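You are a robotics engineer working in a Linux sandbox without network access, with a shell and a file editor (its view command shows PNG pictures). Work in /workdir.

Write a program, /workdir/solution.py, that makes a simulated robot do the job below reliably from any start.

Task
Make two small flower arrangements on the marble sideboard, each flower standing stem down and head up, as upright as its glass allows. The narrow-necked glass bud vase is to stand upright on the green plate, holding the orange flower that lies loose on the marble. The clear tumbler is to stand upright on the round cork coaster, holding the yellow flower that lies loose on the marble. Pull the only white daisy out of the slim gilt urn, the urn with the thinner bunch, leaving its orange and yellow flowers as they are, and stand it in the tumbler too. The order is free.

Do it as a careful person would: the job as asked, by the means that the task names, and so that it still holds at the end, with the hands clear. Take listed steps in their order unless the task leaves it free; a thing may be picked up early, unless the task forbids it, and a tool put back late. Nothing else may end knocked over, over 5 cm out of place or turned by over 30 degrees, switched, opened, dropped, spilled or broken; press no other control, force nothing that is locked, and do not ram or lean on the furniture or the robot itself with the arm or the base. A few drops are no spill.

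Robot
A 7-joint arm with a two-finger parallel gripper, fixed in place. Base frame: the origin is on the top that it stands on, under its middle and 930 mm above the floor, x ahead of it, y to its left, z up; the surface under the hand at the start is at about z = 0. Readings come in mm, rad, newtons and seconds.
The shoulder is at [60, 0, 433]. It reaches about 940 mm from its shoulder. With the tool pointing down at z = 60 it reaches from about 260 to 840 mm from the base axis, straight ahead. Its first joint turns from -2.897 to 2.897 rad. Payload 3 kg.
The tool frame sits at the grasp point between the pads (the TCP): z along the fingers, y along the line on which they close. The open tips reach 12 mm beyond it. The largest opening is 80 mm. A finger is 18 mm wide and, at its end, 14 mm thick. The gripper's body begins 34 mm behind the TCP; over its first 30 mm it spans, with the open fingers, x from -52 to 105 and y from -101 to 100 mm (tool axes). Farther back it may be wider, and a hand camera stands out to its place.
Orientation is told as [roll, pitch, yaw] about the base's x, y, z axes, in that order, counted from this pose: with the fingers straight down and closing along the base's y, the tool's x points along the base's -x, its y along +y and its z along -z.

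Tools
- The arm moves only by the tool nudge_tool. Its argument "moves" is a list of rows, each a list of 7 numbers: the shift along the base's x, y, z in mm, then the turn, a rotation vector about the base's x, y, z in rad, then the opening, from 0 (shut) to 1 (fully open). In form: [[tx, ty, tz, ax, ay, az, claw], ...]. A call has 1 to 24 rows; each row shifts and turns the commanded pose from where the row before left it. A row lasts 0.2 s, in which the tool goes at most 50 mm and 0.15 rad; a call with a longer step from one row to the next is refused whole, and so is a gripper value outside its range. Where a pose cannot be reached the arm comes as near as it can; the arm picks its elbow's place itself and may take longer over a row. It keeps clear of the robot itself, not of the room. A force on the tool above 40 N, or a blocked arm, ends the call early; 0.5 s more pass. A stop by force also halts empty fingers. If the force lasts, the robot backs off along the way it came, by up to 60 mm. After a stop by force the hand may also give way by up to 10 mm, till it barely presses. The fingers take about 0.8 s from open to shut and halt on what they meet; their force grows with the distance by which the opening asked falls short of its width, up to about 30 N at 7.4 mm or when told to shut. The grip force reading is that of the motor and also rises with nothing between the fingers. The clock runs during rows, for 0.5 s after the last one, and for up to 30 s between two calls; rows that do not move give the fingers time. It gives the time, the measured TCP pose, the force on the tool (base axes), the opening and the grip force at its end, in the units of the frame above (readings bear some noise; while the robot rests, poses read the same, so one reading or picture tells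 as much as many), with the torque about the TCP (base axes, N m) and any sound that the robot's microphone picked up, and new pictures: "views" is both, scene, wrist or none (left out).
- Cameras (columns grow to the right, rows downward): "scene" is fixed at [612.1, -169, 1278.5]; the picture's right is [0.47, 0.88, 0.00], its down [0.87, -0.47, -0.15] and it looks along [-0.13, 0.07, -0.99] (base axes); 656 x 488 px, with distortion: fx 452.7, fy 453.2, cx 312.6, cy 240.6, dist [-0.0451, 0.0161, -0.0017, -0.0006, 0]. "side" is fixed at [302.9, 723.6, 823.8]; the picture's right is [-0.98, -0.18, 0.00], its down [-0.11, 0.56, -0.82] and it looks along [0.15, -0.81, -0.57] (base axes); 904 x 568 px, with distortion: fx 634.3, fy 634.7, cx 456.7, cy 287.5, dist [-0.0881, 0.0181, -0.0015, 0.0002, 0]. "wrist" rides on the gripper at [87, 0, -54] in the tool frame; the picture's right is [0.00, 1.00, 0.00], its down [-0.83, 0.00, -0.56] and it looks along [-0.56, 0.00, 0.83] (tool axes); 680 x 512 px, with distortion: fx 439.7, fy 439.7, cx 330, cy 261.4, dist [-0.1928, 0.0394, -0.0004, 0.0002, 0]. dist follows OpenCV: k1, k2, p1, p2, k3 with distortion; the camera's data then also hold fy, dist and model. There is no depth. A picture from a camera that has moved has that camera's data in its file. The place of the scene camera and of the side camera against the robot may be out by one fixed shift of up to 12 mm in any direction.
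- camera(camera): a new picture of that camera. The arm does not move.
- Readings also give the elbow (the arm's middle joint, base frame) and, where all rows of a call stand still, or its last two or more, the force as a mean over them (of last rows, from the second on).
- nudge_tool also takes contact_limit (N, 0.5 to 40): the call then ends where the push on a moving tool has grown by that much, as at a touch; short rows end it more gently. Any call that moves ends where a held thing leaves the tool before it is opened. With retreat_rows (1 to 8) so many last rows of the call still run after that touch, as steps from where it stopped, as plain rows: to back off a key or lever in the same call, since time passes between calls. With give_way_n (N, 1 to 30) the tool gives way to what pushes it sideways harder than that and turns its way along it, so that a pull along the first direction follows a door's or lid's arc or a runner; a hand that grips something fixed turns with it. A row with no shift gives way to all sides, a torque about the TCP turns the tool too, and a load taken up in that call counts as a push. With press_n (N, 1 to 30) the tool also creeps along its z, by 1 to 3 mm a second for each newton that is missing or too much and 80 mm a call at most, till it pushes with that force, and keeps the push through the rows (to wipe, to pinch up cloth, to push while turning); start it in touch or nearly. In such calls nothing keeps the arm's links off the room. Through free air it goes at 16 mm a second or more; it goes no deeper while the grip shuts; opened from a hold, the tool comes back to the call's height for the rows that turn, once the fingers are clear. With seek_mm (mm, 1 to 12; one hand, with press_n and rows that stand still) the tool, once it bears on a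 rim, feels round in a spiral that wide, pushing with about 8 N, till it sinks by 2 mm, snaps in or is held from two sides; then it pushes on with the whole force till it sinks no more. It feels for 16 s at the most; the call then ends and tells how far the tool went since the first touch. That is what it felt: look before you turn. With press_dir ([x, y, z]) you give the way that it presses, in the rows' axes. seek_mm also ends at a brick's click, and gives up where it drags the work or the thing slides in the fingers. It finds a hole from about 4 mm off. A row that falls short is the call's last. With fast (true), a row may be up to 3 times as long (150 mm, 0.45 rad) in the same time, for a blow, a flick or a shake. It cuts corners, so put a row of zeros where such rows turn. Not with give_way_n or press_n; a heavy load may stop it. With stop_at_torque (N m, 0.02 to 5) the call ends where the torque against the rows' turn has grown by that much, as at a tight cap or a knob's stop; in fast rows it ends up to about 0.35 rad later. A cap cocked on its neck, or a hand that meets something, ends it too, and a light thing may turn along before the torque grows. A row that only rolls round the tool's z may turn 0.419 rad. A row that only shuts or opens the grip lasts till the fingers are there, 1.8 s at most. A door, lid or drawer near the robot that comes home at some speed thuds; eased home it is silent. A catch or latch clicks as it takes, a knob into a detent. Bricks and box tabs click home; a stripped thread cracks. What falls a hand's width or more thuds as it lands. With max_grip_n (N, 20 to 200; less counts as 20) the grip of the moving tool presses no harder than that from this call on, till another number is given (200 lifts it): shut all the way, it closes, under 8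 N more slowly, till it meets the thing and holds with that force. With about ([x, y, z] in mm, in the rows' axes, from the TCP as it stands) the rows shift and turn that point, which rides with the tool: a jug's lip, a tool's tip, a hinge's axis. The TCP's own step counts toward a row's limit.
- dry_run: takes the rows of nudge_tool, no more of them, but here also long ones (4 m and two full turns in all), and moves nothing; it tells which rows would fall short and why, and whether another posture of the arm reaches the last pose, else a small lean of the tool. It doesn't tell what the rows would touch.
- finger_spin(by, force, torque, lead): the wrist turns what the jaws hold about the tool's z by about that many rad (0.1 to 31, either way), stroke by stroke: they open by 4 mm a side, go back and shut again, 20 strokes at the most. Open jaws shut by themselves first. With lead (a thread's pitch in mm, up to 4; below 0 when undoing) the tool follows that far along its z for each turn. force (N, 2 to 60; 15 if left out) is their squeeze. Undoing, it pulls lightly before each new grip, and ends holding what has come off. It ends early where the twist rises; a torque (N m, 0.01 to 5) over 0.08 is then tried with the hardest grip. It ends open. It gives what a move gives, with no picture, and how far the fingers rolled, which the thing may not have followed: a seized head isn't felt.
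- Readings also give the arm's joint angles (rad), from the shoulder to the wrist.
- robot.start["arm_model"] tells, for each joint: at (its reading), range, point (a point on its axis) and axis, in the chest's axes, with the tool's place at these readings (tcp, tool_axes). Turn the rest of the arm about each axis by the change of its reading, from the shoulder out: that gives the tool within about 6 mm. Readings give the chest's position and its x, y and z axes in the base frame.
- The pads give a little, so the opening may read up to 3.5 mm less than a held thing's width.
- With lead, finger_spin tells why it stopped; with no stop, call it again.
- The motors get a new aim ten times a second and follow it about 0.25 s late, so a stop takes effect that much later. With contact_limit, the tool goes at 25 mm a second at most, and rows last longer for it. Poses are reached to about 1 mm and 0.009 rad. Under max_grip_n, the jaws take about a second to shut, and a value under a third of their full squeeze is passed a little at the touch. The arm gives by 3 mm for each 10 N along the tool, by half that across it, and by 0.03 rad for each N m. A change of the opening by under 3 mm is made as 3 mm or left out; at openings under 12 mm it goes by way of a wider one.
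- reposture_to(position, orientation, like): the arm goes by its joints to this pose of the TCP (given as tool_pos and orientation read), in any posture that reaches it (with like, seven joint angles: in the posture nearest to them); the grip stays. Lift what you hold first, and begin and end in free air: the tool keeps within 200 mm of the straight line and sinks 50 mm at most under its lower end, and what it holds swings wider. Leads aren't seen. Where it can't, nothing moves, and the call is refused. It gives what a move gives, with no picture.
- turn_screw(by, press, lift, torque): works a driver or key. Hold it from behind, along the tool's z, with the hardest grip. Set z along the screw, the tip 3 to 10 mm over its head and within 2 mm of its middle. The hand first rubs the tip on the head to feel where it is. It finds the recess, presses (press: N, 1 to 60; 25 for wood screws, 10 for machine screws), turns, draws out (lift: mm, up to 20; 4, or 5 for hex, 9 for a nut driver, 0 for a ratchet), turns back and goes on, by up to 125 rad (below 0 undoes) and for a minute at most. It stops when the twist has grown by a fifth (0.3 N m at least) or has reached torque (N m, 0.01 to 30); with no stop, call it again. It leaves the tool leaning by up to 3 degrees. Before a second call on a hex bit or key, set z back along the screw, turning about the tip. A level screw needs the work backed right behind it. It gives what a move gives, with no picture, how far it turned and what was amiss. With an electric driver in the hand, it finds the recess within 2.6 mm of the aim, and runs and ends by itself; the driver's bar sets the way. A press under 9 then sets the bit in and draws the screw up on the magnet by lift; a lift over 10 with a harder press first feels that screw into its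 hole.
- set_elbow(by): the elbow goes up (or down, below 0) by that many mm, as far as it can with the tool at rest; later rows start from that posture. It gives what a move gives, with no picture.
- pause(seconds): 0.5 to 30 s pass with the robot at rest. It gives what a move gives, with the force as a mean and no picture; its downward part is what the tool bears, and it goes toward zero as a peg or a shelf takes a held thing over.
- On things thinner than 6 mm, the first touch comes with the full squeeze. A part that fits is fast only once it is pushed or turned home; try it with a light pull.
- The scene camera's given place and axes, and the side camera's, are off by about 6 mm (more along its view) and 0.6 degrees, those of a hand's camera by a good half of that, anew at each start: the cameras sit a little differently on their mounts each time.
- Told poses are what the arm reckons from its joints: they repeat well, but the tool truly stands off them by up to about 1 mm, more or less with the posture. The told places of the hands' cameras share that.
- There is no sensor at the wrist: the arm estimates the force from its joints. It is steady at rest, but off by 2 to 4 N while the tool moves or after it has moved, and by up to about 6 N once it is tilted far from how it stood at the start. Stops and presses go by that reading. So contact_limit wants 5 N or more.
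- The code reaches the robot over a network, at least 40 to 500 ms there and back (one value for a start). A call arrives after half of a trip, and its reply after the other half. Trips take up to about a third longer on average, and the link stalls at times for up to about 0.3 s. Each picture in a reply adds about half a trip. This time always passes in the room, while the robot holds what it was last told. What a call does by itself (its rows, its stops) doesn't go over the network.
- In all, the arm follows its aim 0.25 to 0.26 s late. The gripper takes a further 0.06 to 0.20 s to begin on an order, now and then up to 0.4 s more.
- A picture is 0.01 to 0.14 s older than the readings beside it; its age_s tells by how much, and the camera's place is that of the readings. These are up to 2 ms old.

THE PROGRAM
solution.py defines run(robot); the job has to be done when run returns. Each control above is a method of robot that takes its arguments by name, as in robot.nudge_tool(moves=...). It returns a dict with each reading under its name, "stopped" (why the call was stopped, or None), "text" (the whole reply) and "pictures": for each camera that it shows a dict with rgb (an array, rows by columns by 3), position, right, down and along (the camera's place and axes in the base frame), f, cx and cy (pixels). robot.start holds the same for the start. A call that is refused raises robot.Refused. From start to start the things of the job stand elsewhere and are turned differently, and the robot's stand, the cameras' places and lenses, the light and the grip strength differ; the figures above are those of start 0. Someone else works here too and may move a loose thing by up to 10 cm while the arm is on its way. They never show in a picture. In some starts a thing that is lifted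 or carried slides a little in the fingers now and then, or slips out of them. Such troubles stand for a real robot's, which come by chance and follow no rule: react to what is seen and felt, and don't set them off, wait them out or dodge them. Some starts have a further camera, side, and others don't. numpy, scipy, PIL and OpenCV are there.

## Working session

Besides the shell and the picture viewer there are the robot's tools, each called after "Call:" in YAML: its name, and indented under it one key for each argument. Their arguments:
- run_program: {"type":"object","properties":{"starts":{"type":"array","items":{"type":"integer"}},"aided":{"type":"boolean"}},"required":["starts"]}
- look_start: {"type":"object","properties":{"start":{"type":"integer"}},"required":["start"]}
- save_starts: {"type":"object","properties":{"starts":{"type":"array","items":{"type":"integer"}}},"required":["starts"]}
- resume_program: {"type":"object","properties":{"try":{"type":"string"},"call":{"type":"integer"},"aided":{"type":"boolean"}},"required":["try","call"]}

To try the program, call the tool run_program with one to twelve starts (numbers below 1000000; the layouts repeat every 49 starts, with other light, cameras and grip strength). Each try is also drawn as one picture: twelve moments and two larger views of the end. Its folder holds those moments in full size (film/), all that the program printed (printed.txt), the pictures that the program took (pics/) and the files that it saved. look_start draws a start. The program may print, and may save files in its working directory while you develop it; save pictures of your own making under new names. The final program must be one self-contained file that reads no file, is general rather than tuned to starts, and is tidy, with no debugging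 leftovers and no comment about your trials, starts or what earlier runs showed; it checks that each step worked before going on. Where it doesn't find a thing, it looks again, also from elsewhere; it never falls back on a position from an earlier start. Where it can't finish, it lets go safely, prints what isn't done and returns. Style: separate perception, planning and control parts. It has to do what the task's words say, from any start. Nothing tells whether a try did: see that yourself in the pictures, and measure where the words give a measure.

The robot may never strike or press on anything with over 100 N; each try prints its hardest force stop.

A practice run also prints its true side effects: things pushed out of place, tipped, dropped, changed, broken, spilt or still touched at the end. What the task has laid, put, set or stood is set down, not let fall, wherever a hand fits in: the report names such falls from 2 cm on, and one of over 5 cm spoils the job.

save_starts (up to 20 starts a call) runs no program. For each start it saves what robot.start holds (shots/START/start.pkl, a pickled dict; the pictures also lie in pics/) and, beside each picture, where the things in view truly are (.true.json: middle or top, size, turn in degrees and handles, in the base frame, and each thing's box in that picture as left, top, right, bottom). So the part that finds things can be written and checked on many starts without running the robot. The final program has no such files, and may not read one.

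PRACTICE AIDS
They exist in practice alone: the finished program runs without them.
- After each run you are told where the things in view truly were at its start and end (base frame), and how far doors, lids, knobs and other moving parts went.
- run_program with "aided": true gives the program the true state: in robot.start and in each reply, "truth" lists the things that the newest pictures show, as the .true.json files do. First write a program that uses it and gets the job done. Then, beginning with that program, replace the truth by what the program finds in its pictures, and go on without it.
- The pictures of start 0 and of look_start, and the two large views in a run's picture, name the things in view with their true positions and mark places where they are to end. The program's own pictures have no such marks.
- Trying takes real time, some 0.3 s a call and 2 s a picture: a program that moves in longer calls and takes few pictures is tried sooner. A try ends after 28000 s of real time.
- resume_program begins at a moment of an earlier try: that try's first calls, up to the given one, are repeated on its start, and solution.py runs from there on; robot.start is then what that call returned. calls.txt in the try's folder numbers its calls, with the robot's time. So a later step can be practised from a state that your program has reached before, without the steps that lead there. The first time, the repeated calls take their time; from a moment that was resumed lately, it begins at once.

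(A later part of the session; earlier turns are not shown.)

```bash
cd /workdir && cat src/28_observer* src/30_arm* src/32_room*
```

```text
# =============================================================================
# Perception: keeping the layout up to date
# =============================================================================

THINGS = (SLIM_URN, FULL_URN, PLATE, COASTER, VASE, TUMBLER, DAISY, YELLOW, ORANGE)
FROM_AFAR, FROM_NEAR = 0.1, 0.3     # how well a flower's stem has to match
CLOSE_BY, SHIFTED = 30.0, 130.0     # how far off a thing is looked for: as measured, and as someone may have moved it


def is_plain(circle, thing):
    """Whether a circle can be trusted by itself: veins in the marble may look like a part of the vase's rim."""
    return thing is not VASE or circle.share > 0.72


class Observer:
    """Holds the layout and changes it by what pictures show."""

    def __init__(self):
        self.layout, self.mount, self.sightings = Layout(), Mount(), {}
        self.hue_between = 39.5     # between the two marigolds' hues

    @property
    def missing(self):
        return [thing for thing in THINGS if not self.layout.knows(thing)]

    def forget(self, *things):
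        for thing in things:
            for table in (self.layout.urns, self.layout.places, self.layout.flowers, self.sightings):
                table.pop(thing, None)

    def past_urns(self, views):
        outlines = urn_outlines(self.layout)
        return [view.without(outlines) for view in views]

    def note(self, thing, view, circle):
        """Takes in one sight of a round thing; the last few sights of it, unmoved, give its place."""
        places, sightings = self.layout.places, self.sightings.get(thing)
        if view.mount is None:
            places.setdefault(thing, circle.centre - UP * thing.height)
            return
        if sightings is None or norm(circle.centre - UP * thing.height - places[thing]) > 8 + 10 / sightings.hits(self.mount.pose)[1].max():
            sightings = self.sightings[thing] = Sightings(circle.centre[2])
            if thing is not COASTER:    # its edge has no sharp height
                self.mount.series.append(sightings)
        sightings.poses.append(view.told)
        sightings.rays.append(unit(to_local(view.pose, circle.centre)))
        self.mount.adjust()
        for known, sightings in self.sightings.items():
            hits, weights = sightings.hits(self.mount.pose)
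            places[known] = at_height(np.average(hits[-3:], 0, weights[-3:] ** 2), sightings.height - known.height)

    def spot(self, thing, view, reach=CLOSE_BY):
        """Measures a round thing within reach of its believed place, and tells whether it was seen."""
        for limit in sorted({CLOSE_BY, reach}):
            circle = find_circle(self.past_urns([view])[0], thing, self.layout, self.layout.places[thing], limit)
            if circle and (limit == CLOSE_BY or is_plain(circle, thing)):
                self.note(thing, view, circle)
                return True
        return False

    def lies_still(self, support, view):
        """Whether a half hidden support still shows its colour where it is believed to be."""
        ring = circle_points(self.layout.places[support] + UP * support.height, 0.85 * support.radius, 48)
        colour, seen = view.sample(view.glaze if support is PLATE else view.cork, ring)
        return ((colour > 0.35) * seen).sum() >= 0.75 * seen.sum()

    def search_round(self, thing, views):
        found = [(circle, view) for view in views if (circle := find_circle(view, thing, self.layout)) and is_plain(circle, thing)]
        if found:
            circle, best = max(found, key=lambda pair: pair[0].share + 0.3 * pair[1].trust)
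            self.note(thing, best, circle)
            for view in views:
                if view is not best and view.mount:
                    self.spot(thing, view)

    def match_flower(self, kind, views, holder, least, others, near=None):
        """A flower of some shape in a holder or lying, maybe near a guess, apart from other flowers."""
        if holder is not SLIM_URN:
            heads = [ball_points(other.head, HEAD_RADIUS) for other in others if kind is not DAISY]
            views = [view.without(heads) for view in self.past_urns(views)]
        about = near.head if near else self.layout.floor_of(holder)[0] + UP * 180 if holder else self.layout.marble.along * 450
        search = FlowerSearch(views, self.layout, kind, holder, about, others)
        guesses = search.guesses() if holder else search.shaken(near.frame[None], 15.0, 5000) if near else search.lying_guesses()
        flower, stem, head = search.best(guesses)
        hidden_stem = holder is SLIM_URN and least == FROM_AFAR
        return flower if head > least + 0.1 and (stem > least or hidden_stem) else None

    def marigold_kind(self, hue):
        return YELLOW if hue > self.hue_between else ORANGE

    def measure_flower(self, kind, views, holder):
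        """Measures a flower from near, in a holder or else lying, and tells whether it was seen."""
        flowers = self.layout.flowers
        others = [flower for flower in flowers.values() if flower.kind is not kind]
        if holder:
            flower = self.match_flower(kind, views, holder, FROM_NEAR, others)
        else:
            flower = (self.match_flower(kind, views, None, FROM_NEAR, others, flowers[kind])
                      or self.match_flower(kind, views[-1:], None, FROM_NEAR, others))
            if flower and kind is not DAISY and self.marigold_kind(petal_hue(views, flower)) is not kind:
                return False
        if flower:
            flowers[kind] = flower
        return flower is not None

    def shows_flower(self, flower, view):
        """Whether a picture from close by shows a flower where it is believed to be."""
        holder = self.layout.holder_of(flower)
        stem, head = FlowerSearch([view], self.layout, flower.kind, holder, flower.head).matches(flower.frame[None], 4.0)[:2, 0]
        return head > 0.25 and (stem > 0.2 or flower.kind is DAISY)

    def search_flowers(self, views):
        flowers = self.layout.flowers
        for kind, holder in ((DAISY, SLIM_URN), (DAISY, TUMBLER), (YELLOW, TUMBLER), (ORANGE, VASE), (DAISY, None)):
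            if kind not in flowers and (holder is None or self.layout.knows(holder)):
                if flower := self.match_flower(kind, views, holder, FROM_AFAR, flowers.values()):
                    flowers[kind] = flower
        lying = []
        for kind in (ORANGE, YELLOW):
            if kind not in flowers and (flower := self.match_flower(kind, views, None, FROM_AFAR, [*flowers.values(), *lying])):
                lying.append(flower)
        hues = [petal_hue(views, flower) for flower in lying]
        if len(hues) == 2 and abs(hues[0] - hues[1]) > 3:
            self.hue_between = np.mean(hues)
        for flower, hue in zip(lying, hues):
            kind = self.marigold_kind(hue)
            flowers.setdefault(kind, Flower(kind, flower.frame))

    def survey(self, views):
        """Searches some pictures for all that is missing."""
        layout = self.layout
        layout.marble = layout.marble or find_marble(views)
        for urn in (SLIM_URN, FULL_URN):
            if not layout.knows(urn):
                place = find_urn(views, layout.marble, urn, layout.urns.values()) if layout.marble else None
                if place is None:
                    return
                layout.urns[urn] = place
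        for thing in self.missing:
            if isinstance(thing, Round):
                self.search_round(thing, self.past_urns(views))
        self.search_flowers(views)


# =============================================================================
# Planning: the arm's kinematics
# =============================================================================

SHOULDER = np.array([60.0, 0.0, 433.0])
UPPER_ARM, ELBOW_OFFSET, FOREARM, WRIST_OFFSET, HAND_LENGTH = 316.0, 82.5, 384.0, 88.0, 207.0
JOINT_LOW = np.array([-2.862, -1.727, -2.862, 0.105, -2.862, -0.575, -3.647])
JOINT_HIGH = np.array([2.862, 1.727, 2.862, 3.036, 2.862, 3.124, 2.076])
QUARTER = np.array([[1.0, 0, 0], [0, 0, -1], [0, 1, 0]])
LINK_TWIST = [np.eye(3), QUARTER.T, QUARTER, QUARTER, QUARTER.T, QUARTER, QUARTER]
LINK_SHIFT = np.array([SHOULDER, [0, 0, 0], [0, -UPPER_ARM, 0], [ELBOW_OFFSET, 0, 0],
                       [-ELBOW_OFFSET, FOREARM, 0], [0, 0, 0], [WRIST_OFFSET, -HAND_LENGTH, 0]])
JOINT_SIGN = np.array([1, 1, 1, -1, 1, -1, 1.0])
JOINT_ZERO = np.array([0, 0, 0, 0, 0, np.pi, np.pi])


def about_z(angles):
    out = np.zeros(np.shape(angles) + (3, 3))
    out[..., 0, 0] = out[..., 1, 1] = np.cos(angles)
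    out[..., 1, 0] = np.sin(angles)
    out[..., 0, 1] = -out[..., 1, 0]
    out[..., 2, 2] = 1
    return out


def link_frames(joints):
    """Axes (n, 7, 3, 3) and origins (n, 7, 3) of the links; the last link is the tool."""
    spins = about_z(np.atleast_2d(joints) * JOINT_SIGN + JOINT_ZERO)
    axes, origins = np.empty_like(spins), np.empty(spins.shape[:3])
    frame, origin = np.eye(3), np.zeros(3)
    for k in range(7):
        origin = origin + frame @ LINK_SHIFT[k]
        frame = frame @ LINK_TWIST[k] @ spins[:, k]
        axes[:, k], origins[:, k] = frame, origin
    return axes, origins


def tool_pose(joints):
    axes, origins = link_frames(joints)
    return make_pose(axes[0, 6], origins[0, 6])


def joint_margin(joints):
    return np.minimum(joints - JOINT_LOW, JOINT_HIGH - joints).min(axis=-1)


def elbow_angle(span):
    """The fourth joint's angle that puts the wrist so far from the shoulder, and whether there is one."""
    upper, fore = np.hypot(UPPER_ARM, ELBOW_OFFSET), np.hypot(FOREARM, ELBOW_OFFSET)
    cos_bend = (span ** 2 - upper ** 2 - fore ** 2) / (2 * upper * fore)
    straight = np.arctan2(ELBOW_OFFSET, UPPER_ARM) + np.arctan2(ELBOW_OFFSET, FOREARM)
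    return straight + np.arccos(np.clip(cos_bend, -1, 1)), np.abs(cos_bend) < 1


def greatest_bend(pose):
    """The fourth joint's greatest angle at a tool pose: the less, the more stretched the arm."""
    x, y, z = to_local(pose, SHOULDER)
    return float(elbow_angle(np.hypot(np.hypot(x, y) - WRIST_OFFSET, z + HAND_LENGTH))[0])


def postures(pose, margin=0.1, step=0.12):
    """Joint angles (n, 7) that reach a tool pose, sampled over the last joint's range."""
    q7 = np.tile(np.arange(JOINT_LOW[6] + margin, JOINT_HIGH[6] - margin, step), 2)
    branch = np.repeat([1.0, -1.0], len(q7) // 2)
    frame6 = pose[:3, :3] @ about_z(-q7 - np.pi) @ QUARTER.T
    back = SHOULDER - (pose[:3, 3] - frame6 @ LINK_SHIFT[6])
    q4, within_reach = elbow_angle(np.linalg.norm(back, axis=1))
    vx = UPPER_ARM * np.sin(q4) + ELBOW_OFFSET * (1 - np.cos(q4))
    vy = -UPPER_ARM * np.cos(q4) - ELBOW_OFFSET * np.sin(q4) - FOREARM
    local = np.einsum('nij,ni->nj', frame6, back)
    sin5 = local[:, 2] / vx
    q5 = np.arctan2(sin5, branch * np.sqrt(np.maximum(1 - sin5 ** 2, 0)))
    spin6 = np.arctan2(vy, vx * np.cos(q5)) - np.arctan2(local[:, 1], local[:, 0])
    q6 = wrap(np.pi - spin6 - 1.3) + 1.3
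    frame3 = frame6 @ about_z(-spin6) @ QUARTER.T @ about_z(-q5) @ QUARTER @ about_z(q4) @ QUARTER.T
    q1 = np.arctan2(frame3[:, 1, 2], frame3[:, 0, 2])
    q2 = np.arccos(np.clip(frame3[:, 2, 2], -1, 1))
    q3 = np.arctan2(frame3[:, 2, 1], -frame3[:, 2, 0])
    exists = within_reach & (np.abs(sin5) < 1)
    forward = np.column_stack([q1, q2, q3, q4, q5, q6, q7])[exists]
    backward = np.column_stack([wrap(q1 + np.pi), -q2, wrap(q3 + np.pi), q4, q5, q6, q7])[exists]
    found = np.vstack([forward, backward])
    return found[joint_margin(found) > margin]


def jacobians(axes, origins):
    """How the tool moves (in m) and turns for each joint: (n, 6, 7)."""
    spin = axes[:, :, :, 2] * JOINT_SIGN[:, None]
    move = np.cross(spin, origins[:, 6:7] - origins) / 1000
    return np.concatenate([move, spin], axis=2).transpose(0, 2, 1)


def follow(joints, poses):
    """Postures (steps, n, 7) that follow tool poses with least joint motion, and the worst miss in mm."""
    joints = np.atleast_2d(joints).copy()
    track, worst = [], np.zeros(len(joints))
    for pose in poses:
        for attempt in range(4):
            axes, origins = link_frames(joints)
            twist = 0.5 * np.cross(axes[:, 6].transpose(0, 2, 1), pose[:3, :3].T).sum(1)
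            error = np.hstack([(pose[:3, 3] - origins[:, 6]) / 1000, twist])
            miss = np.linalg.norm(error * [1000, 1000, 1000, 200, 200, 200], axis=1)
            if attempt == 3 or miss.max() < 0.3:
                break
            jac = jacobians(axes, origins)
            gain = np.linalg.solve(jac @ jac.transpose(0, 2, 1) + 2e-4 * np.eye(6), error[:, :, None])
            joints = joints + np.clip((jac.transpose(0, 2, 1) @ gain)[:, :, 0], -0.3, 0.3)
        worst = np.maximum(worst, miss)
        track.append(joints)
    return np.array(track), worst


# =============================================================================
# Planning: clearance
# =============================================================================

# Balls that cover the arm: link, centre in the link's frame, radius.
ARM_BALLS = np.array([
    (0, 0, -65, 0, 66), (1, 0, 0, 65, 66), (1, 0, -60, 30, 66), (1, 0, -130, 0, 64), (1, 0, -190, 0, 62),
    (2, 0, 0, -80, 62), (2, 35, 25, -40, 62), (2, 82, 55, 0, 64),
    (3, 0, 0, 55, 64), (3, -40, 45, 25, 62), (3, -82, 100, 0, 62),
    (4, 0, 0, -235, 62), (4, 0, 30, -190, 56), (4, 0, 65, -145, 44), (4, 0, 85, -100, 38), (4, 0, 88, -55, 40),
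    (4, 0, 80, 0, 58), (4, 0, 35, 0, 54),
    (5, 0, 0, 5, 54), (5, 45, 12, 0, 54), (5, 88, 38, 0, 52), (5, 88, -15, 0, 50)], float)
ARM_LINKS = ARM_BALLS[:, 0].astype(int)
TRUNK_BALLS, LIMB_BALLS, WRIST_BALLS = slice(0, 5), slice(0, 16), slice(13, None)

# Balls that cover the gripper's body and its camera, in the tool frame.
PALM_BALLS = np.array(
    [(0, y, -52, 21) for y in np.linspace(-84, 84, 7)] + [(0, y, -84, 28) for y in np.linspace(-78, 78, 5)]
    + [(-36, 0, -60, 27), (92, 0, -65, 22), (56, 0, -82, 13), (0, 0, -135, 48), (0, -62, -128, 32), (0, 75, -112, 22)])
FULL_OPENING = 80.0
PAD_MIDDLE = 3.0    # the middle of the pads lies this far beyond the TCP
NO_LOAD = np.zeros((0, 4))

# The robot's own stand, foot and camera pole.
STAND_MIDDLE, STAND_HALF = np.array([-22.0, 42.0, 0.0]), np.array([175.0, 175.0, 102.0])
POLE_AT, POLE_RADIUS = np.array([-150.0, 170.0]), 30.0
FOOT_BALLS = np.array([(25, 0, 150, 115), (60, 0, 240, 70), (60, 0, 310, 68), (60, 0, 380, 66)], float)
CEILING = 1120.0


class Hand:
    """The gripper at some opening, with what it holds, as balls in the tool frame."""

    def __init__(self, opening=FULL_OPENING, load=NO_LOAD, near_top=False):
        half = opening / 2
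        fingers = [(0, side * (half + 7), 3, 11.5) for side in (1, -1)]
        fingers += [(0, side * (half + 15), -18, 15) for side in (1, -1)]
        self.balls = np.vstack([PALM_BALLS, fingers, load])
        self.top_slack = np.zeros(len(self.balls))
        self.top_slack[len(PALM_BALLS):] = 25.0 if near_top else 0.0


class Room:
    """What the arm must keep off: rings about upright axes, rods, the marble and the wall."""

    def __init__(self, rings=(), rods=(), wall=None):
        self.rings = np.array(rings, np.float32).reshape(-1, 7)   # x, y, inner, outer, low, high, rounding
        self.rods = np.array(rods, np.float32).reshape(-1, 7)     # one end, other end, radius
        self.wall = wall                                          # normal into the room, offset

    def distance(self, points):
        """From points to the nearest thing that stands on the marble or behind it."""
        points = np.asarray(points, np.float32)
        x, y, z = (points[..., k, None] for k in range(3))
        nearest = CEILING - points[..., 2]
        if self.wall is not None:
            nearest = np.minimum(nearest, points @ self.wall[0] - self.wall[1])
        if len(self.rings):
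            cx, cy, inner, outer, low, high, rounding = self.rings.T
            out = np.sqrt((x - cx) ** 2 + (y - cy) ** 2)
            side = np.maximum(np.where(inner > 0, inner, -outer) - out, out - outer)
            over = np.maximum(low - z, z - high)
            gap = np.sqrt(np.maximum(side, 0) ** 2 + np.maximum(over, 0) ** 2) + np.minimum(np.maximum(side, over), 0)
            nearest = np.minimum(nearest, (gap - rounding).min(axis=-1))
        if len(self.rods):
            ax, ay, az, bx, by, bz, radius = self.rods.T
            x, y, z, bx, by, bz = x - ax, y - ay, z - az, bx - ax, by - ay, bz - az
            part = np.clip((x * bx + y * by + z * bz) / (bx * bx + by * by + bz * bz + 1e-6), 0, 1)
            gap = np.sqrt((x - part * bx) ** 2 + (y - part * by) ** 2 + (z - part * bz) ** 2)
            nearest = np.minimum(nearest, (gap - radius).min(axis=-1))
        return nearest


def stand_distance(points):
    beyond = np.abs(points - STAND_MIDDLE) - STAND_HALF
    box = np.linalg.norm(np.maximum(beyond, 0), axis=-1) + np.minimum(beyond.max(-1), 0)
    return np.minimum(box, np.linalg.norm(points[..., :2] - POLE_AT, axis=-1) - POLE_RADIUS)


def ball_gap(centres, radii, other_centres, other_radii):
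    """The least gap between two sets of balls, for each of n postures."""
    squared = ((centres ** 2).sum(-1)[:, :, None] + (other_centres ** 2).sum(-1)[:, None, :]
               - 2 * centres @ other_centres.transpose(0, 2, 1))
    return (np.sqrt(np.maximum(squared, 0)) - radii[:, None] - other_radii).min(axis=(1, 2))


def hand_clearance(centres, room, hand):
    free = np.minimum(np.minimum(room.distance(centres), stand_distance(centres)), centres[..., 2] + hand.top_slack)
    return (free - hand.balls[:, 3]).min(axis=-1)


def ball_centres(joints, hand):
    """Where the balls of the arm and those of the hand are, for each posture."""
    axes, origins = link_frames(joints)
    arm = origins[:, ARM_LINKS] + np.einsum('nkij,kj->nki', axes[:, ARM_LINKS], ARM_BALLS[:, 1:4])
    return arm, origins[:, 6:7] + hand.balls[:, :3] @ axes[:, 6].transpose(0, 2, 1)


def clearance(joints, room, hand):
    """The free space in mm round the arm and round the hand, for each posture."""
    arm, tool = ball_centres(joints, hand)
    radii, foot = ARM_BALLS[:, 4], FOOT_BALLS[None, :, :3]
    arm_free = (np.minimum(np.minimum(room.distance(arm), stand_distance(arm)), arm[..., 2]) - radii).min(axis=1)
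    arm_free = np.minimum.reduce([
        arm_free, ball_gap(arm[:, WRIST_BALLS], radii[WRIST_BALLS], arm[:, TRUNK_BALLS], radii[TRUNK_BALLS]),
        ball_gap(arm[:, WRIST_BALLS], radii[WRIST_BALLS], foot, FOOT_BALLS[:, 3])])
    hand_free = np.minimum.reduce([
        hand_clearance(tool, room, hand), ball_gap(tool, hand.balls[:, 3], foot, FOOT_BALLS[:, 3]),
        ball_gap(tool, hand.balls[:, 3], arm[:, LIMB_BALLS], radii[LIMB_BALLS] - 12)])
    return arm_free, hand_free


def robot_outline(joints, opening):
    """Convex bodies that cover what a camera may see of the robot."""
    fingers = [(0, side * (opening / 2 + out), z, radius) for side in (1, -1)
               for out, z, radius in ((6, 5, 12), (7, -5, 13), (14, -16, 15), (22, -27, 16))]
    hand = Hand(opening)
    hand.balls = np.vstack([PALM_BALLS, fingers])
    arm, tool = ball_centres(joints, hand)
    balls = np.vstack([np.column_stack([arm[0], ARM_BALLS[:, 4] + 8]), np.column_stack([tool[0], hand.balls[:, 3]]), FOOT_BALLS])
    stand = STAND_MIDDLE + (STAND_HALF + 8) * [(x, y, z) for x in np.linspace(-1, 1, 5) for y in np.linspace(-1, 1, 5) for z in (0, 1)]
    return [ball_points(ball[:3], ball[3]) for ball in balls] + [stand]


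def urn_outlines(layout):
    return [np.vstack([ball_points(centre, rounding) for z in (low, high) for centre in circle_points(place + UP * z, outer, 16)])
            for urn, place in layout.urns.items() for _, outer, low, high, rounding in urn.rings]


def room_of(layout, without=()):
    """The obstacles of a layout, but for the named things."""
    rings, rods = [], []
    for thing, place in [*layout.urns.items(), *layout.places.items()]:
        if thing not in without:
            rings += [(place[0], place[1], inner, outer, low + place[2], high + place[2], rounding)
                      for inner, outer, low, high, rounding in thing.rings]
    for kind, flower in layout.flowers.items():
        if kind not in without:
            knee = flower.at(kind.knee)
            rods += [(*flower.tip, *knee, STEM_RADIUS), (*knee, *flower.head, STEM_RADIUS),
                     (*flower.head, *flower.head, HEAD_RADIUS - 5)]
    wall = layout.marble and (layout.marble.outward, layout.marble.back + MIRROR_FRAME)
    return Room(rings, rods, wall)


def blind_room():
    """What is kept clear of while the room is unknown: all but a narrow space high round the robot."""
    return Room(rings=[(0, 0, 260, 1500, 0, 450, 20), (0, 0, 490, 1500, 0, 1500, 20)])


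def glass_load(layout, glass, pose):
    """Balls, in the frame of a tool pose, that cover a glass and the heads of the flowers in it."""
    foot = layout.places[glass]
    if glass is VASE:
        balls = [(foot + UP * z, r) for z, r in ((55, 36), (100, 18))]
        balls += [(p, 14) for p in circle_points(foot + UP * 13, 22, 6)]
    else:
        balls = [(p, 19) for z in (18, 72) for p in circle_points(foot + UP * z, 23, 7)]
    heads = [(layout.flowers[kind].head, HEAD_RADIUS - 8) for kind in layout.kinds_in(glass)]
    return np.array([(*to_local(pose, centre), radius) for centre, radius in heads + balls])


def flower_load(held, beyond=0.0):
    """Balls that cover a flower given in the tool frame, from some distance along its stem on."""
    stem = held.at(np.arange(beyond + 3, held.kind.hold - 10, 14.0))
    return np.vstack([np.column_stack([stem, np.full(len(stem), 3.0)]), [*held.head, HEAD_RADIUS - 8]])
```

```bash
cd /workdir && cat src/34_search* src/36_moves*
```

```text
# =============================================================================
# Planning: choosing a posture and a way to it
# =============================================================================

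@dataclass
class Leg:
    """A straight move of the tool to a pose."""
    pose: np.ndarray
    room: Room
    hand: Hand


@dataclass
class Manoeuvre:
    """Straight moves that begin at the first leg's pose; cost tells how unwelcome it is."""
    legs: list
    cost: float = 0.0
    note: object = None
    joints: np.ndarray = None       # the posture to begin in, once chosen
    last_joints: np.ndarray = None

    @property
    def poses(self):
        return [leg.pose for leg in self.legs]


LEAST_ARM_GAP, LEAST_HAND_GAP, LEAST_JOINT_MARGIN, LEAST_BEND = 12.0, 3.0, 0.08, 0.68
GOOD_ENOUGH = 0.2
JOINT_WEIGHT = np.array([1.0, 1.0, 0.8, 0.8, 0.5, 0.5, 0.3])


def tightness(gap, wanted, least):
    """A cost that grows as a gap falls below the wanted one, and is infinite below the least."""
    return np.where(gap < least, np.inf, (np.maximum(wanted - gap, 0) / (wanted - least)) ** 2)


def hand_cost(gap):
    return 4 * tightness(gap, 30.0, LEAST_HAND_GAP)


def stretch_cost(bend):
    return 3 * tightness(bend, 1.1, LEAST_BEND)


def posture_cost(track, room, hand):
    """The worst costs along a track (steps, n, 7): of the arm, the hand, the joints' ends and the stretch."""
    arm_gap, hand_gap = (gap.reshape(track.shape[:2]).min(0) for gap in clearance(track.reshape(-1, 7), room, hand))
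    return np.array([4 * tightness(arm_gap, 55.0, LEAST_ARM_GAP), hand_cost(hand_gap),
                     3 * tightness(joint_margin(track).min(0), 0.4, LEAST_JOINT_MARGIN),
                     stretch_cost(track[..., 3].min(0))])


def rehearse(legs, joints, budget):
    """The cost of the legs from each of some postures, and the postures at their end.

    A posture is given up as soon as it costs more than its budget.
    """
    worst = posture_cost(joints[None], legs[0].room, legs[0].hand)
    last = joints.copy()
    for before, leg in zip(legs, legs[1:]):
        alive = np.flatnonzero(worst.sum(0) < budget)
        if not len(alive):
            break
        track, miss = follow(last[alive], poses_between(before.pose, leg.pose, 25.0, 0.15))
        worst[:, alive] = np.maximum(worst[:, alive], posture_cost(track, leg.room, leg.hand))
        worst[0, alive[miss > 1.5]] = np.inf
        last[alive] = track[-1]
    return np.where(worst.sum(0) < budget, worst.sum(0), np.inf), last


def least_cost(manoeuvre):
    """A lower bound on a manoeuvre's cost, from the poses of the hand alone."""
    cost = manoeuvre.cost + float(stretch_cost(min(greatest_bend(pose) for pose in manoeuvre.poses)))
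    if not np.isfinite(cost):
        return cost
    gap = min(hand_clearance(to_base(leg.pose, leg.hand.balls[:, :3]), leg.room, leg.hand) for leg in manoeuvre.legs)
    return cost + float(hand_cost(gap))


def ranked(manoeuvres, now, count=1, stay=False):
    """The cheapest manoeuvres that the arm can do, each with its posture; with stay, from the posture now.

    The search ends when no manoeuvre that is left can be markedly cheaper.
    """
    queue = [(m.cost, False, k) for k, m in enumerate(manoeuvres)]
    heapq.heapify(queue)
    best = []
    while queue:
        bound, bounded, k = heapq.heappop(queue)
        limit = best[count - 1].cost if len(best) >= count else np.inf
        if not bound < limit - GOOD_ENOUGH:
            break
        option = manoeuvres[k]
        if not bounded:
            heapq.heappush(queue, (least_cost(option), True, k))
            continue
        joints = now[None] if stay else postures(option.legs[0].pose)
        if not len(joints):
            continue
        cost = option.cost + 0.25 * np.linalg.norm((joints - now) * JOINT_WEIGHT, axis=1)
        cost += 0 if stay else 0.1 * joints[:, 2] ** 2
        effort, last = rehearse(option.legs, joints, limit - cost)
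        pick = int(np.argmin(cost + effort))
        if np.isfinite(effort[pick]):
            best.append(Manoeuvre(option.legs, (cost + effort)[pick], option.note, joints[pick], last[pick]))
            best.sort(key=lambda m: m.cost)
    return best[:count]


def cheapest(manoeuvres, now, stay=False):
    return next(iter(ranked(manoeuvres, now, 1, stay)), None)


def best_with_sequel(options, sequel_of, fair_cost=1.0):
    """Of some ranked manoeuvres, the one that costs least together with what has to follow it."""
    best, least = None, np.inf
    for option in options:
        if option.cost + fair_cost >= least:
            break
        sequel = sequel_of(option)
        if sequel is not None and option.cost + sequel.cost < least:
            best, least = option, option.cost + sequel.cost
    return best


class Transit:
    """Finds a free way between two postures, as a list of postures joined by straight joint motions.

    The way keeps three gaps: to the room, to the marble's top, and to its front edge from within.
    """

    EASE = np.array([30.0, 150.0, 100.0])   # near its ends a way may be as tight as they are

    def __init__(self, start, goal, room, hand, marble, wanted):
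        self.ends, self.room, self.hand, self.marble = np.array([start, goal]), room, hand, marble
        self.wanted, self.end_gaps = np.array(wanted), self.gaps(self.ends)
        self.random = np.random.default_rng(1)

    def gaps(self, joints):
        arm_gap, hand_gap = clearance(joints, self.room, self.hand)
        tool = ball_centres(joints, self.hand)[1]
        height = (tool[..., 2] - self.hand.balls[:, 3]).min(axis=1)
        within = self.marble.front - tool[:, -1] @ self.marble.outward if self.marble else np.full(len(joints), 1e3)
        return np.column_stack([np.minimum(arm_gap - 10, hand_gap), height, within])

    def free(self, joints):
        away = np.linalg.norm((joints[:, None] - self.ends) * JOINT_WEIGHT, axis=2)[..., None]
        needed = np.minimum(self.wanted, (self.end_gaps - 1.5 + self.EASE * away).min(axis=1))
        return (self.gaps(joints) >= needed).all(axis=1)

    def reach(self, a, b):
        """How far the straight way from a to b is free: the posture there, and whether it is b."""
        count = int(np.linalg.norm((b - a) * JOINT_WEIGHT) / 0.03) + 2
        steps = np.linspace(a, b, count)
        blocked = np.flatnonzero(~self.free(steps))
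        return (b, True) if not len(blocked) else (steps[max(blocked[0] - 2, 0)], False)

    def grow(self, tree, target):
        nodes, parents = tree
        near = int(np.argmin((((np.array(nodes) - target) * JOINT_WEIGHT) ** 2).sum(1)))
        node, arrived = self.reach(nodes[near], target)
        if arrived or norm(node - nodes[near]) > 0.04:
            nodes.append(node)
            parents.append(near)
            return node, arrived
        return None, False

    def sample(self, tree):
        if self.random.random() < 0.5:
            around = tree[0][self.random.integers(len(tree[0]))]
        else:
            around = self.ends[0] + self.random.random() * (self.ends[1] - self.ends[0])
        spread = self.random.choice([0.15, 0.3, 0.6])
        return np.clip(around + self.random.normal(size=7) * spread / JOINT_WEIGHT, JOINT_LOW + 0.15, JOINT_HIGH - 0.15)

    def shorten(self, path):
        for _ in range(60):
            if len(path) == 2:
                break
            i, j = sorted(self.random.choice(len(path) - 1, 2, replace=False))
            a = path[i] + self.random.random() * (path[i + 1] - path[i])
            b = path[j] + self.random.random() * (path[j + 1] - path[j])
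            if self.reach(a, b)[1]:
                path = path[:i + 1] + [a, b] + path[j + 1:]
        short, i = [path[0]], 0
        while i < len(path) - 1:
            i = next((j for j in range(len(path) - 1, i + 1, -1) if self.reach(path[i], path[j])[1]), i + 1)
            short.append(path[i])
        return short

    def find(self, tries):
        if self.reach(*self.ends)[1]:
            return list(self.ends)
        trees = [([end], [-1]) for end in self.ends]
        for k in range(tries):
            node, _ = self.grow(trees[k % 2], self.sample(trees[k % 2]))
            if node is not None and self.grow(trees[1 - k % 2], node)[1]:
                halves = []
                for nodes, parents in trees:
                    half, index = [], len(nodes) - 1
                    while index >= 0:
                        half.append(nodes[index])
                        index = parents[index]
                    halves.append(half)
                return self.shorten(halves[0][::-1] + halves[1][1:])
        return None


def find_way(start, goal, room, hand, marble=None):
    """A way with as wide a berth as can be had; given the marble, it keeps the hand above it if it can."""
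    for wanted, tries in (((35, 175, 40), 400), ((20, 100, 20), 600), ((20, 0, -np.inf), 600), ((8, 0, -np.inf), 1500)):
        way = Transit(start, goal, room, hand, marble, wanted).find(tries)
        if way is not None:
            return way
    return None


def short_hops(way):
    """Splits a way into hops in which the tool stays near a straight line."""
    hops = []
    for a, b in zip(way, way[1:]):
        count = int(np.ceil(max(np.abs((b - a) * JOINT_WEIGHT).max() / 0.6, 1e-6)))
        hops += list(np.linspace(a, b, count + 1)[1:])
    return hops


# =============================================================================
# Planning: where to look from
# =============================================================================

CAMERA_AT, CAMERA_ALONG = np.array([86.7, 0.0, -53.7]), unit([-0.562, 0.0, 0.827])
AROUND = np.radians(np.arange(0, 360, 15))
SIGHT_PAST_FINGERS, SIGHT_PAST_BLOOM = 0.12, 0.33    # how far above the picture's middle to aim


def camera_pose(eye, along, right, raised=SIGHT_PAST_FINGERS):
    """The tool pose that puts the wrist camera at a point, sighting along a direction."""
    sideways = np.array([0.0, 1.0, 0.0])
    axes = tool_axes(along, right) @ tool_axes(turn(sideways, raised) @ CAMERA_ALONG, sideways).T
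    return make_pose(axes, eye - axes @ CAMERA_AT)


def lookout_pose(azimuth):
    """A pose high and close to the robot's own axis, from which it sees as far as it can reach."""
    return camera_pose(heading(azimuth) * 270 + UP * 800, leaning(azimuth, 0.42), heading(azimuth), 0.15)


def look_options(layout, target, distance, hand, tilts, ignore=(), unlike=(), raised=SIGHT_PAST_FINGERS):
    """Poses from which the wrist camera sees a target with bare marble behind it.

    Sights like those of some earlier views are avoided; things to ignore may be in the way of the sight.
    """
    room, sight_room = room_of(layout), room_of(layout, [*ignore, PLATE, COASTER])
    options = []
    for tilt, tilt_cost in tilts:
        for azimuth in AROUND[::2] if tilt else AROUND[:1]:
            along = leaning(azimuth, tilt)
            eye, ground = target - along * distance, target + along * target[2] / np.cos(tilt)
            line = np.linspace(eye, ground, 30)
            gap = min(sight_room.distance(line).min(), stand_distance(line).min() + 20)
            cost = tilt_cost + 3 * np.clip(1 - gap / 60, 0, 2) ** 2 + 3 * (not layout.marble.holds(ground, 30))
            cost += sum(8 * max(1 - angle_between(along, target - view.eye) / 0.7, 0) for view in unlike)
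            for roll in AROUND[::3]:
                right = turn(along, roll) @ heading(azimuth + np.pi / 2)
                pose = camera_pose(eye, along, right, raised)
                same_roll = sum(0.5 * (1 + right @ view.pose[:3, 0]) for view in unlike[-2:])
                options.append(Manoeuvre([Leg(pose, room, hand)], cost + same_roll + 0.3 * (1 + pose[2, 2])))
    return options


# =============================================================================
# Planning: moving a glass
# =============================================================================

APPROACH_OPENING = {VASE: 64.0, TUMBLER: 36.0}
SPINS = np.radians([0, 25, -25, 50, -50, 80, -80, 110, -110, 145, -145])


def glass_grips(glass, foot):
    """Tool poses, with costs, that hold the vase by its neck or the tumbler by its wall.

    The hand tilts so that its camera keeps looking down on the rim.
    """
    for azimuth in AROUND:
        for tilt in np.radians([0, 15, 25, 35, 45, 55] + [68, 80] * (glass is VASE)):
            axes = tool_axes(leaning(azimuth, tilt), heading(azimuth - np.pi / 2))
            cost = 1.2 * (tilt - 0.2) ** 2
            if glass is VASE:
                yield make_pose(axes, foot + UP * (glass.height - 20) - axes[:, 2] * PAD_MIDDLE), cost
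                continue
            for outward in (axes[:, 1], -axes[:, 1]):
                on_wall = turn(np.cross(UP, outward), TUMBLER_TAPER) @ axes
                wall = foot + outward * (glass.radius - 1.6) + UP * (glass.height - 11)
                yield make_pose(on_wall, wall - on_wall[:, 2] * PAD_MIDDLE), cost


def glass_approach(glass, grip):
    """The two poses by which the open hand comes to a grip, and leaves it."""
    if glass is VASE:
        return shifted(grip, -grip[:3, 2] * 50 + UP * 20), shifted(grip, -grip[:3, 2] * 25)
    return shifted(grip, -grip[:3, 2] * 30 + UP * 40), shifted(grip, UP * 30)


def glass_picks(layout, glass, goal):
    """Legs: before the glass, just before it, at it, lifted."""
    foot, room = layout.places[glass], room_of(layout, [glass])
    whole_room, free_room = room_of(layout), room_of(layout, [glass, *layout.kinds_in(glass)])
    open_hand = Hand(APPROACH_OPENING[glass])
    options = []
    for grip, cost in glass_grips(glass, foot):
        far, near = glass_approach(glass, grip)
        full_hand = Hand(20.0, glass_load(layout, glass, grip), near_top=True)
        at_goal = min(0.15 * spin ** 2 + stretch_cost(greatest_bend(carried(grip, foot, goal, spin))) for spin in SPINS)
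        legs = [Leg(far, whole_room, open_hand), Leg(near, room, open_hand), Leg(grip, room, open_hand),
                Leg(shifted(grip, UP * 20), free_room, full_hand)]
        options.append(Manoeuvre(legs, cost + at_goal / 2))
    return options


def carried(pose, foot, place, spin):
    """The tool's pose once the foot of the glass that it holds is at a place, spun about the upright."""
    return shifted(turned_about(pose, about_z(spin), foot), place - foot)


def glass_carries(layout, glass, load, pose, foot, goal):
    """Ways to carry a held glass upright to a goal, no higher than need be.

    The last four legs: over the goal, set down, and two by which the open hand leaves.
    """
    carrying, setting, leaving = Hand(20.0, load, near_top=True), Hand(20.0), Hand(APPROACH_OPENING[glass])
    aloft = [glass, *layout.kinds_in(glass)]
    room, low_room = room_of(layout, aloft), room_of(layout, [*aloft, PLATE, COASTER])
    across = unit(np.cross(goal - foot, UP))
    options = []
    for spin in SPINS:
        down = carried(pose, foot, goal, spin)
        far, near = glass_approach(glass, down)
        ending = [Leg(down, room, setting), Leg(near, room, leaving), Leg(far, room, leaving)]
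        if not np.isfinite(least_cost(Manoeuvre(ending))):
            continue
        for height in (40.0, 80.0, 125.0, 185.0):
            for detour in (0, 70, -70, 140, -140):
                start, end = at_height(foot, height), at_height(goal, height)
                middle = (start + end) / 2 + across * detour
                route = [start, (start + middle) / 2, middle, (middle + end) / 2, end]
                legs = [Leg(carried(pose, foot, place, spin * k / 4), low_room, carrying) for k, place in enumerate(route)]
                cost = 0.15 * spin ** 2 + (height - 40) / 25 + abs(detour) / 150 + 5 * (not layout.marble.holds(middle, 60))
                options.append(Manoeuvre([Leg(pose, low_room, setting)] + legs + ending, cost))
    return options


def plan_glass_pick(layout, glass, goal, now):
    """The pick from which a glass can best be carried to a goal."""
    def carry(pick):
        grip, lifted = pick.poses[2:]
        foot = layout.places[glass] + lifted[:3, 3] - grip[:3, 3]
        carries = glass_carries(layout, glass, glass_load(layout, glass, grip), lifted, foot, goal)
        return cheapest(carries, pick.last_joints, stay=True)
    return best_with_sequel(ranked(glass_picks(layout, glass, goal), now, 16), carry)


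# =============================================================================
# Planning: moving a flower
# =============================================================================

STEM_OPENING, HEAD_OPENING = 32.0, 64.0
DAISY_HOLD_IN_URN = 218.0

# How far from the tumbler's axis a stem stands at the floor and at the rim. A flower stays up only
# with its tip near the wall that it rests on, and the daisy only with its bend turned inward.
TUMBLER_STANCE = {YELLOW: (28.0, 34.3), DAISY: (19.5, 34.3)}
SPLAY = 0.1     # extra lean on the way down, which keeps two heads apart


@dataclass
class Stance:
    """A flower as it is to stand, and the way from its glass's axis to the wall that it rests on."""
    flower: Flower
    out: np.ndarray
    cost: float = 0.0


def stem_grip(flower, distance, axes):
    return make_pose(axes, flower.at(distance) - axes[:, 2] * PAD_MIDDLE)


def stem_picks(layout, flower):
    """Picks of a flower that lies, or leans in a glass, with the camera on the side of its head.

    Legs: before the stem, at it, and two by which the flower comes free.
    """
    glass, stem = layout.holder_of(flower), flower.upper_axis
    room, hand = room_of(layout, [flower.kind]), Hand(STEM_OPENING, near_top=glass is None)
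    square = tool_axes(-np.cross(stem, np.cross(UP, stem)), np.cross(stem, UP))
    rolls = np.radians([0, 12, -12, 24, -24]) if glass is None else wrap(AROUND)
    options = []
    for pitch in np.radians([0, 10, -10, 20]):
        for roll in rolls:
            for nearer in (0.0, 10.0):
                axes = turn(stem, roll) @ turn(square[:, 1], -pitch) @ square
                grip = stem_grip(flower, flower.kind.hold - nearer, axes)
                full = Hand(5.0, flower_load(flower.in_frame(grip)), near_top=True)
                if glass is None:
                    half_way, free = UP * 35, UP * 70
                else:
                    half_way = flower.axis * (glass.height - glass.floor - 12) / flower.axis[2] + UP * 3
                    free = half_way + UP * 45
                legs = [Leg(shifted(grip, -axes[:, 2] * 70), room, hand), Leg(grip, room, hand),
                        Leg(shifted(grip, half_way), room, hand), Leg(shifted(grip, free), room, full)]
                cost = 12 * pitch ** 2 + (8 if glass is None else 1) * roll ** 2 + nearer / 10
                options.append(Manoeuvre(legs, cost))
    return options


def urn_picks(layout, daisy):
    """Picks of the daisy's stem from over the middle of the bunch, with the camera on top.

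    Legs: before the stem, at it, drawn out of the holder, above the bunch.
    """
    room, hand = room_of(layout, [DAISY]), Hand(STEM_OPENING)
    options = []
    for aside in np.radians([0, 8, -8, 16, -16, 25, -25]):
        azimuth = bearing(daisy.frame[:3, 0]) + aside
        for pitch in np.radians([30, 34, 38, 42]):
            along = leaning(azimuth, np.pi / 2 - pitch)
            grip = stem_grip(daisy, DAISY_HOLD_IN_URN, tool_axes(along, np.cross(along, daisy.upper_axis)))
            lifts = [HOLDER_TOP - HOLDER_FLOOR + 15, BUNCH_TOP - HOLDER_FLOOR + 25]
            poses = [shifted(grip, -heading(azimuth) * 35 + UP * 14), grip] + [shifted(grip, UP * lift) for lift in lifts]
            options.append(Manoeuvre([Leg(pose, room, hand) for pose in poses], 3 * aside ** 2 + 6 * (pitch - np.radians(30))))
    return options


def realigned(poses, old, new):
    """Poses that were planned round one estimate of a flower, moved to another."""
    hold = old.at(old.kind.hold)
    motion = shifted(turned_about(np.eye(4), turn_between(old.upper_axis, new.upper_axis), hold), new.at(new.kind.hold) - hold)
    return [motion @ pose for pose in poses]


def pinched(held):
    """A flower in the tool frame, once the closing pads have turned and pushed its stem into their plane."""
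    stem = held.upper_axis
    between = held.head + stem * ((UP * PAD_MIDDLE - held.head) @ stem)
    motion = turned_about(np.eye(4), turn_between(stem, stem * [1, 0, 1]), between)
    return held.moved(shifted(motion, -between * [0, 1, 0]))


def stances(layout, held):
    """The ways in which a held flower may stand in its glass; the first one leans away from the hand."""
    kind, glass = held.kind, GLASS_FOR[held.kind]
    floor = layout.places[glass] + UP * glass.floor
    if glass is VASE:
        return [Stance(Flower.pointing(kind, floor, UP, heading(azimuth)), np.zeros(3)) for azimuth in AROUND]
    others = [f for f in layout.flowers.values() if f.kind is not kind and layout.holder_of(f) is glass]
    at_floor, at_rim = TUMBLER_STANCE[kind]
    fingers = 0.0 if kind.bend else bearing(held.frame[2, :2])
    found = []
    for azimuth in AROUND:
        out = heading(azimuth)
        axis = unit(out * (at_rim - at_floor) + UP * (glass.height - glass.floor - 1))
        crowding = sum(1.5 * (np.pi - angle_between(out, at_height(f.at(f.kind.knee) - floor, 0))) ** 2 for f in others)
        for spin in [np.pi] if kind.bend else AROUND[::3]:
            flower = Flower.pointing(kind, floor + out * at_floor, axis, heading(azimuth + spin - fingers))
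            found.append(Stance(flower, out, crowding + (0 if others else 1.2 * (1 - np.cos(spin)))))
    return found


def insertion(layout, held, stance, rooms=None):
    """Legs: the tip above the glass, low in it, at its place, and two by which the open hand leaves."""
    kind, glass, flower, out = held.kind, GLASS_FOR[held.kind], stance.flower, stance.out
    room, open_room = rooms or insertion_rooms(layout, kind)
    down = flower.frame @ np.linalg.inv(held.frame)
    rim = flower.at(glass.height - glass.floor)
    low = shifted(turned_about(down, turn(np.cross(UP, out), SPLAY), rim), UP * 14 - out * 6)
    back = -unit(at_height(down[:3, 2], 0))
    full, upper = Hand(5.0, flower_load(held), True), Hand(5.0, flower_load(held, kind.hold))
    legs = [Leg(shifted(low, UP * (glass.height - glass.floor + 10)), open_room, full), Leg(low, open_room, full),
            Leg(down, room, upper), Leg(shifted(down, back * 55), room, Hand(STEM_OPENING)),
            Leg(shifted(down, back * 75 + UP * 130), room, Hand(HEAD_OPENING))]
    return Manoeuvre(legs, stance.cost, stance)


def insertion_rooms(layout, kind):
    return room_of(layout, [kind]), room_of(layout, [kind, GLASS_FOR[kind], PLATE, COASTER])


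def plan_insertion(layout, held, now):
    rooms = insertion_rooms(layout, held.kind)
    return cheapest([insertion(layout, held, stance, rooms) for stance in stances(layout, held)], now)


def retreats(layout, pose):
    """Ways to draw back on the level, out from under a flower that might sink after the hand, and then to rise."""
    room, hand, options = room_of(layout), Hand(HEAD_OPENING), []
    for aside in (0.0, 0.35, -0.35, 0.7, -0.7):
        for length in (150.0, 110.0, 70.0, 20.0):
            away = shifted(pose, heading(bearing(-pose[:3, 2]) + aside) * length)
            legs = [Leg(pose, room, Hand(STEM_OPENING)), Leg(away, room, hand), Leg(shifted(away, UP * 130), room, hand)]
            options.append(Manoeuvre(legs, 2 * aside ** 2 + (150 - length) / 30))
    return options


def lay_downs(layout, held):
    """Ways to lay a held flower on the bare marble. Legs: above its place, at it, the open hand risen."""
    room, full = room_of(layout), Hand(5.0, flower_load(held), near_top=True)
    in_tool, span = tool_axes(held.head - held.tip, np.array([0, 1.0, 0])), norm(held.head - held.tip)
    options = []
    for tip in Chart.over(layout.marble, 90.0).points.reshape(-1, 3) + UP * STEM_RADIUS:
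        for azimuth in AROUND[::3]:
            chord = heading(azimuth) * span + UP * (RESTING_HEAD - STEM_RADIUS)
            if layout.marble.holds([tip, tip + chord], 90).all():
                axes = tool_axes(chord, heading(azimuth - np.pi / 2)) @ in_tool.T
                down = make_pose(axes, tip - axes @ held.tip)
                above = shifted(down, UP * 70)
                options.append(Manoeuvre([Leg(above, room, full), Leg(down, room, full), Leg(above, room, Hand(STEM_OPENING))]))
    return options
```

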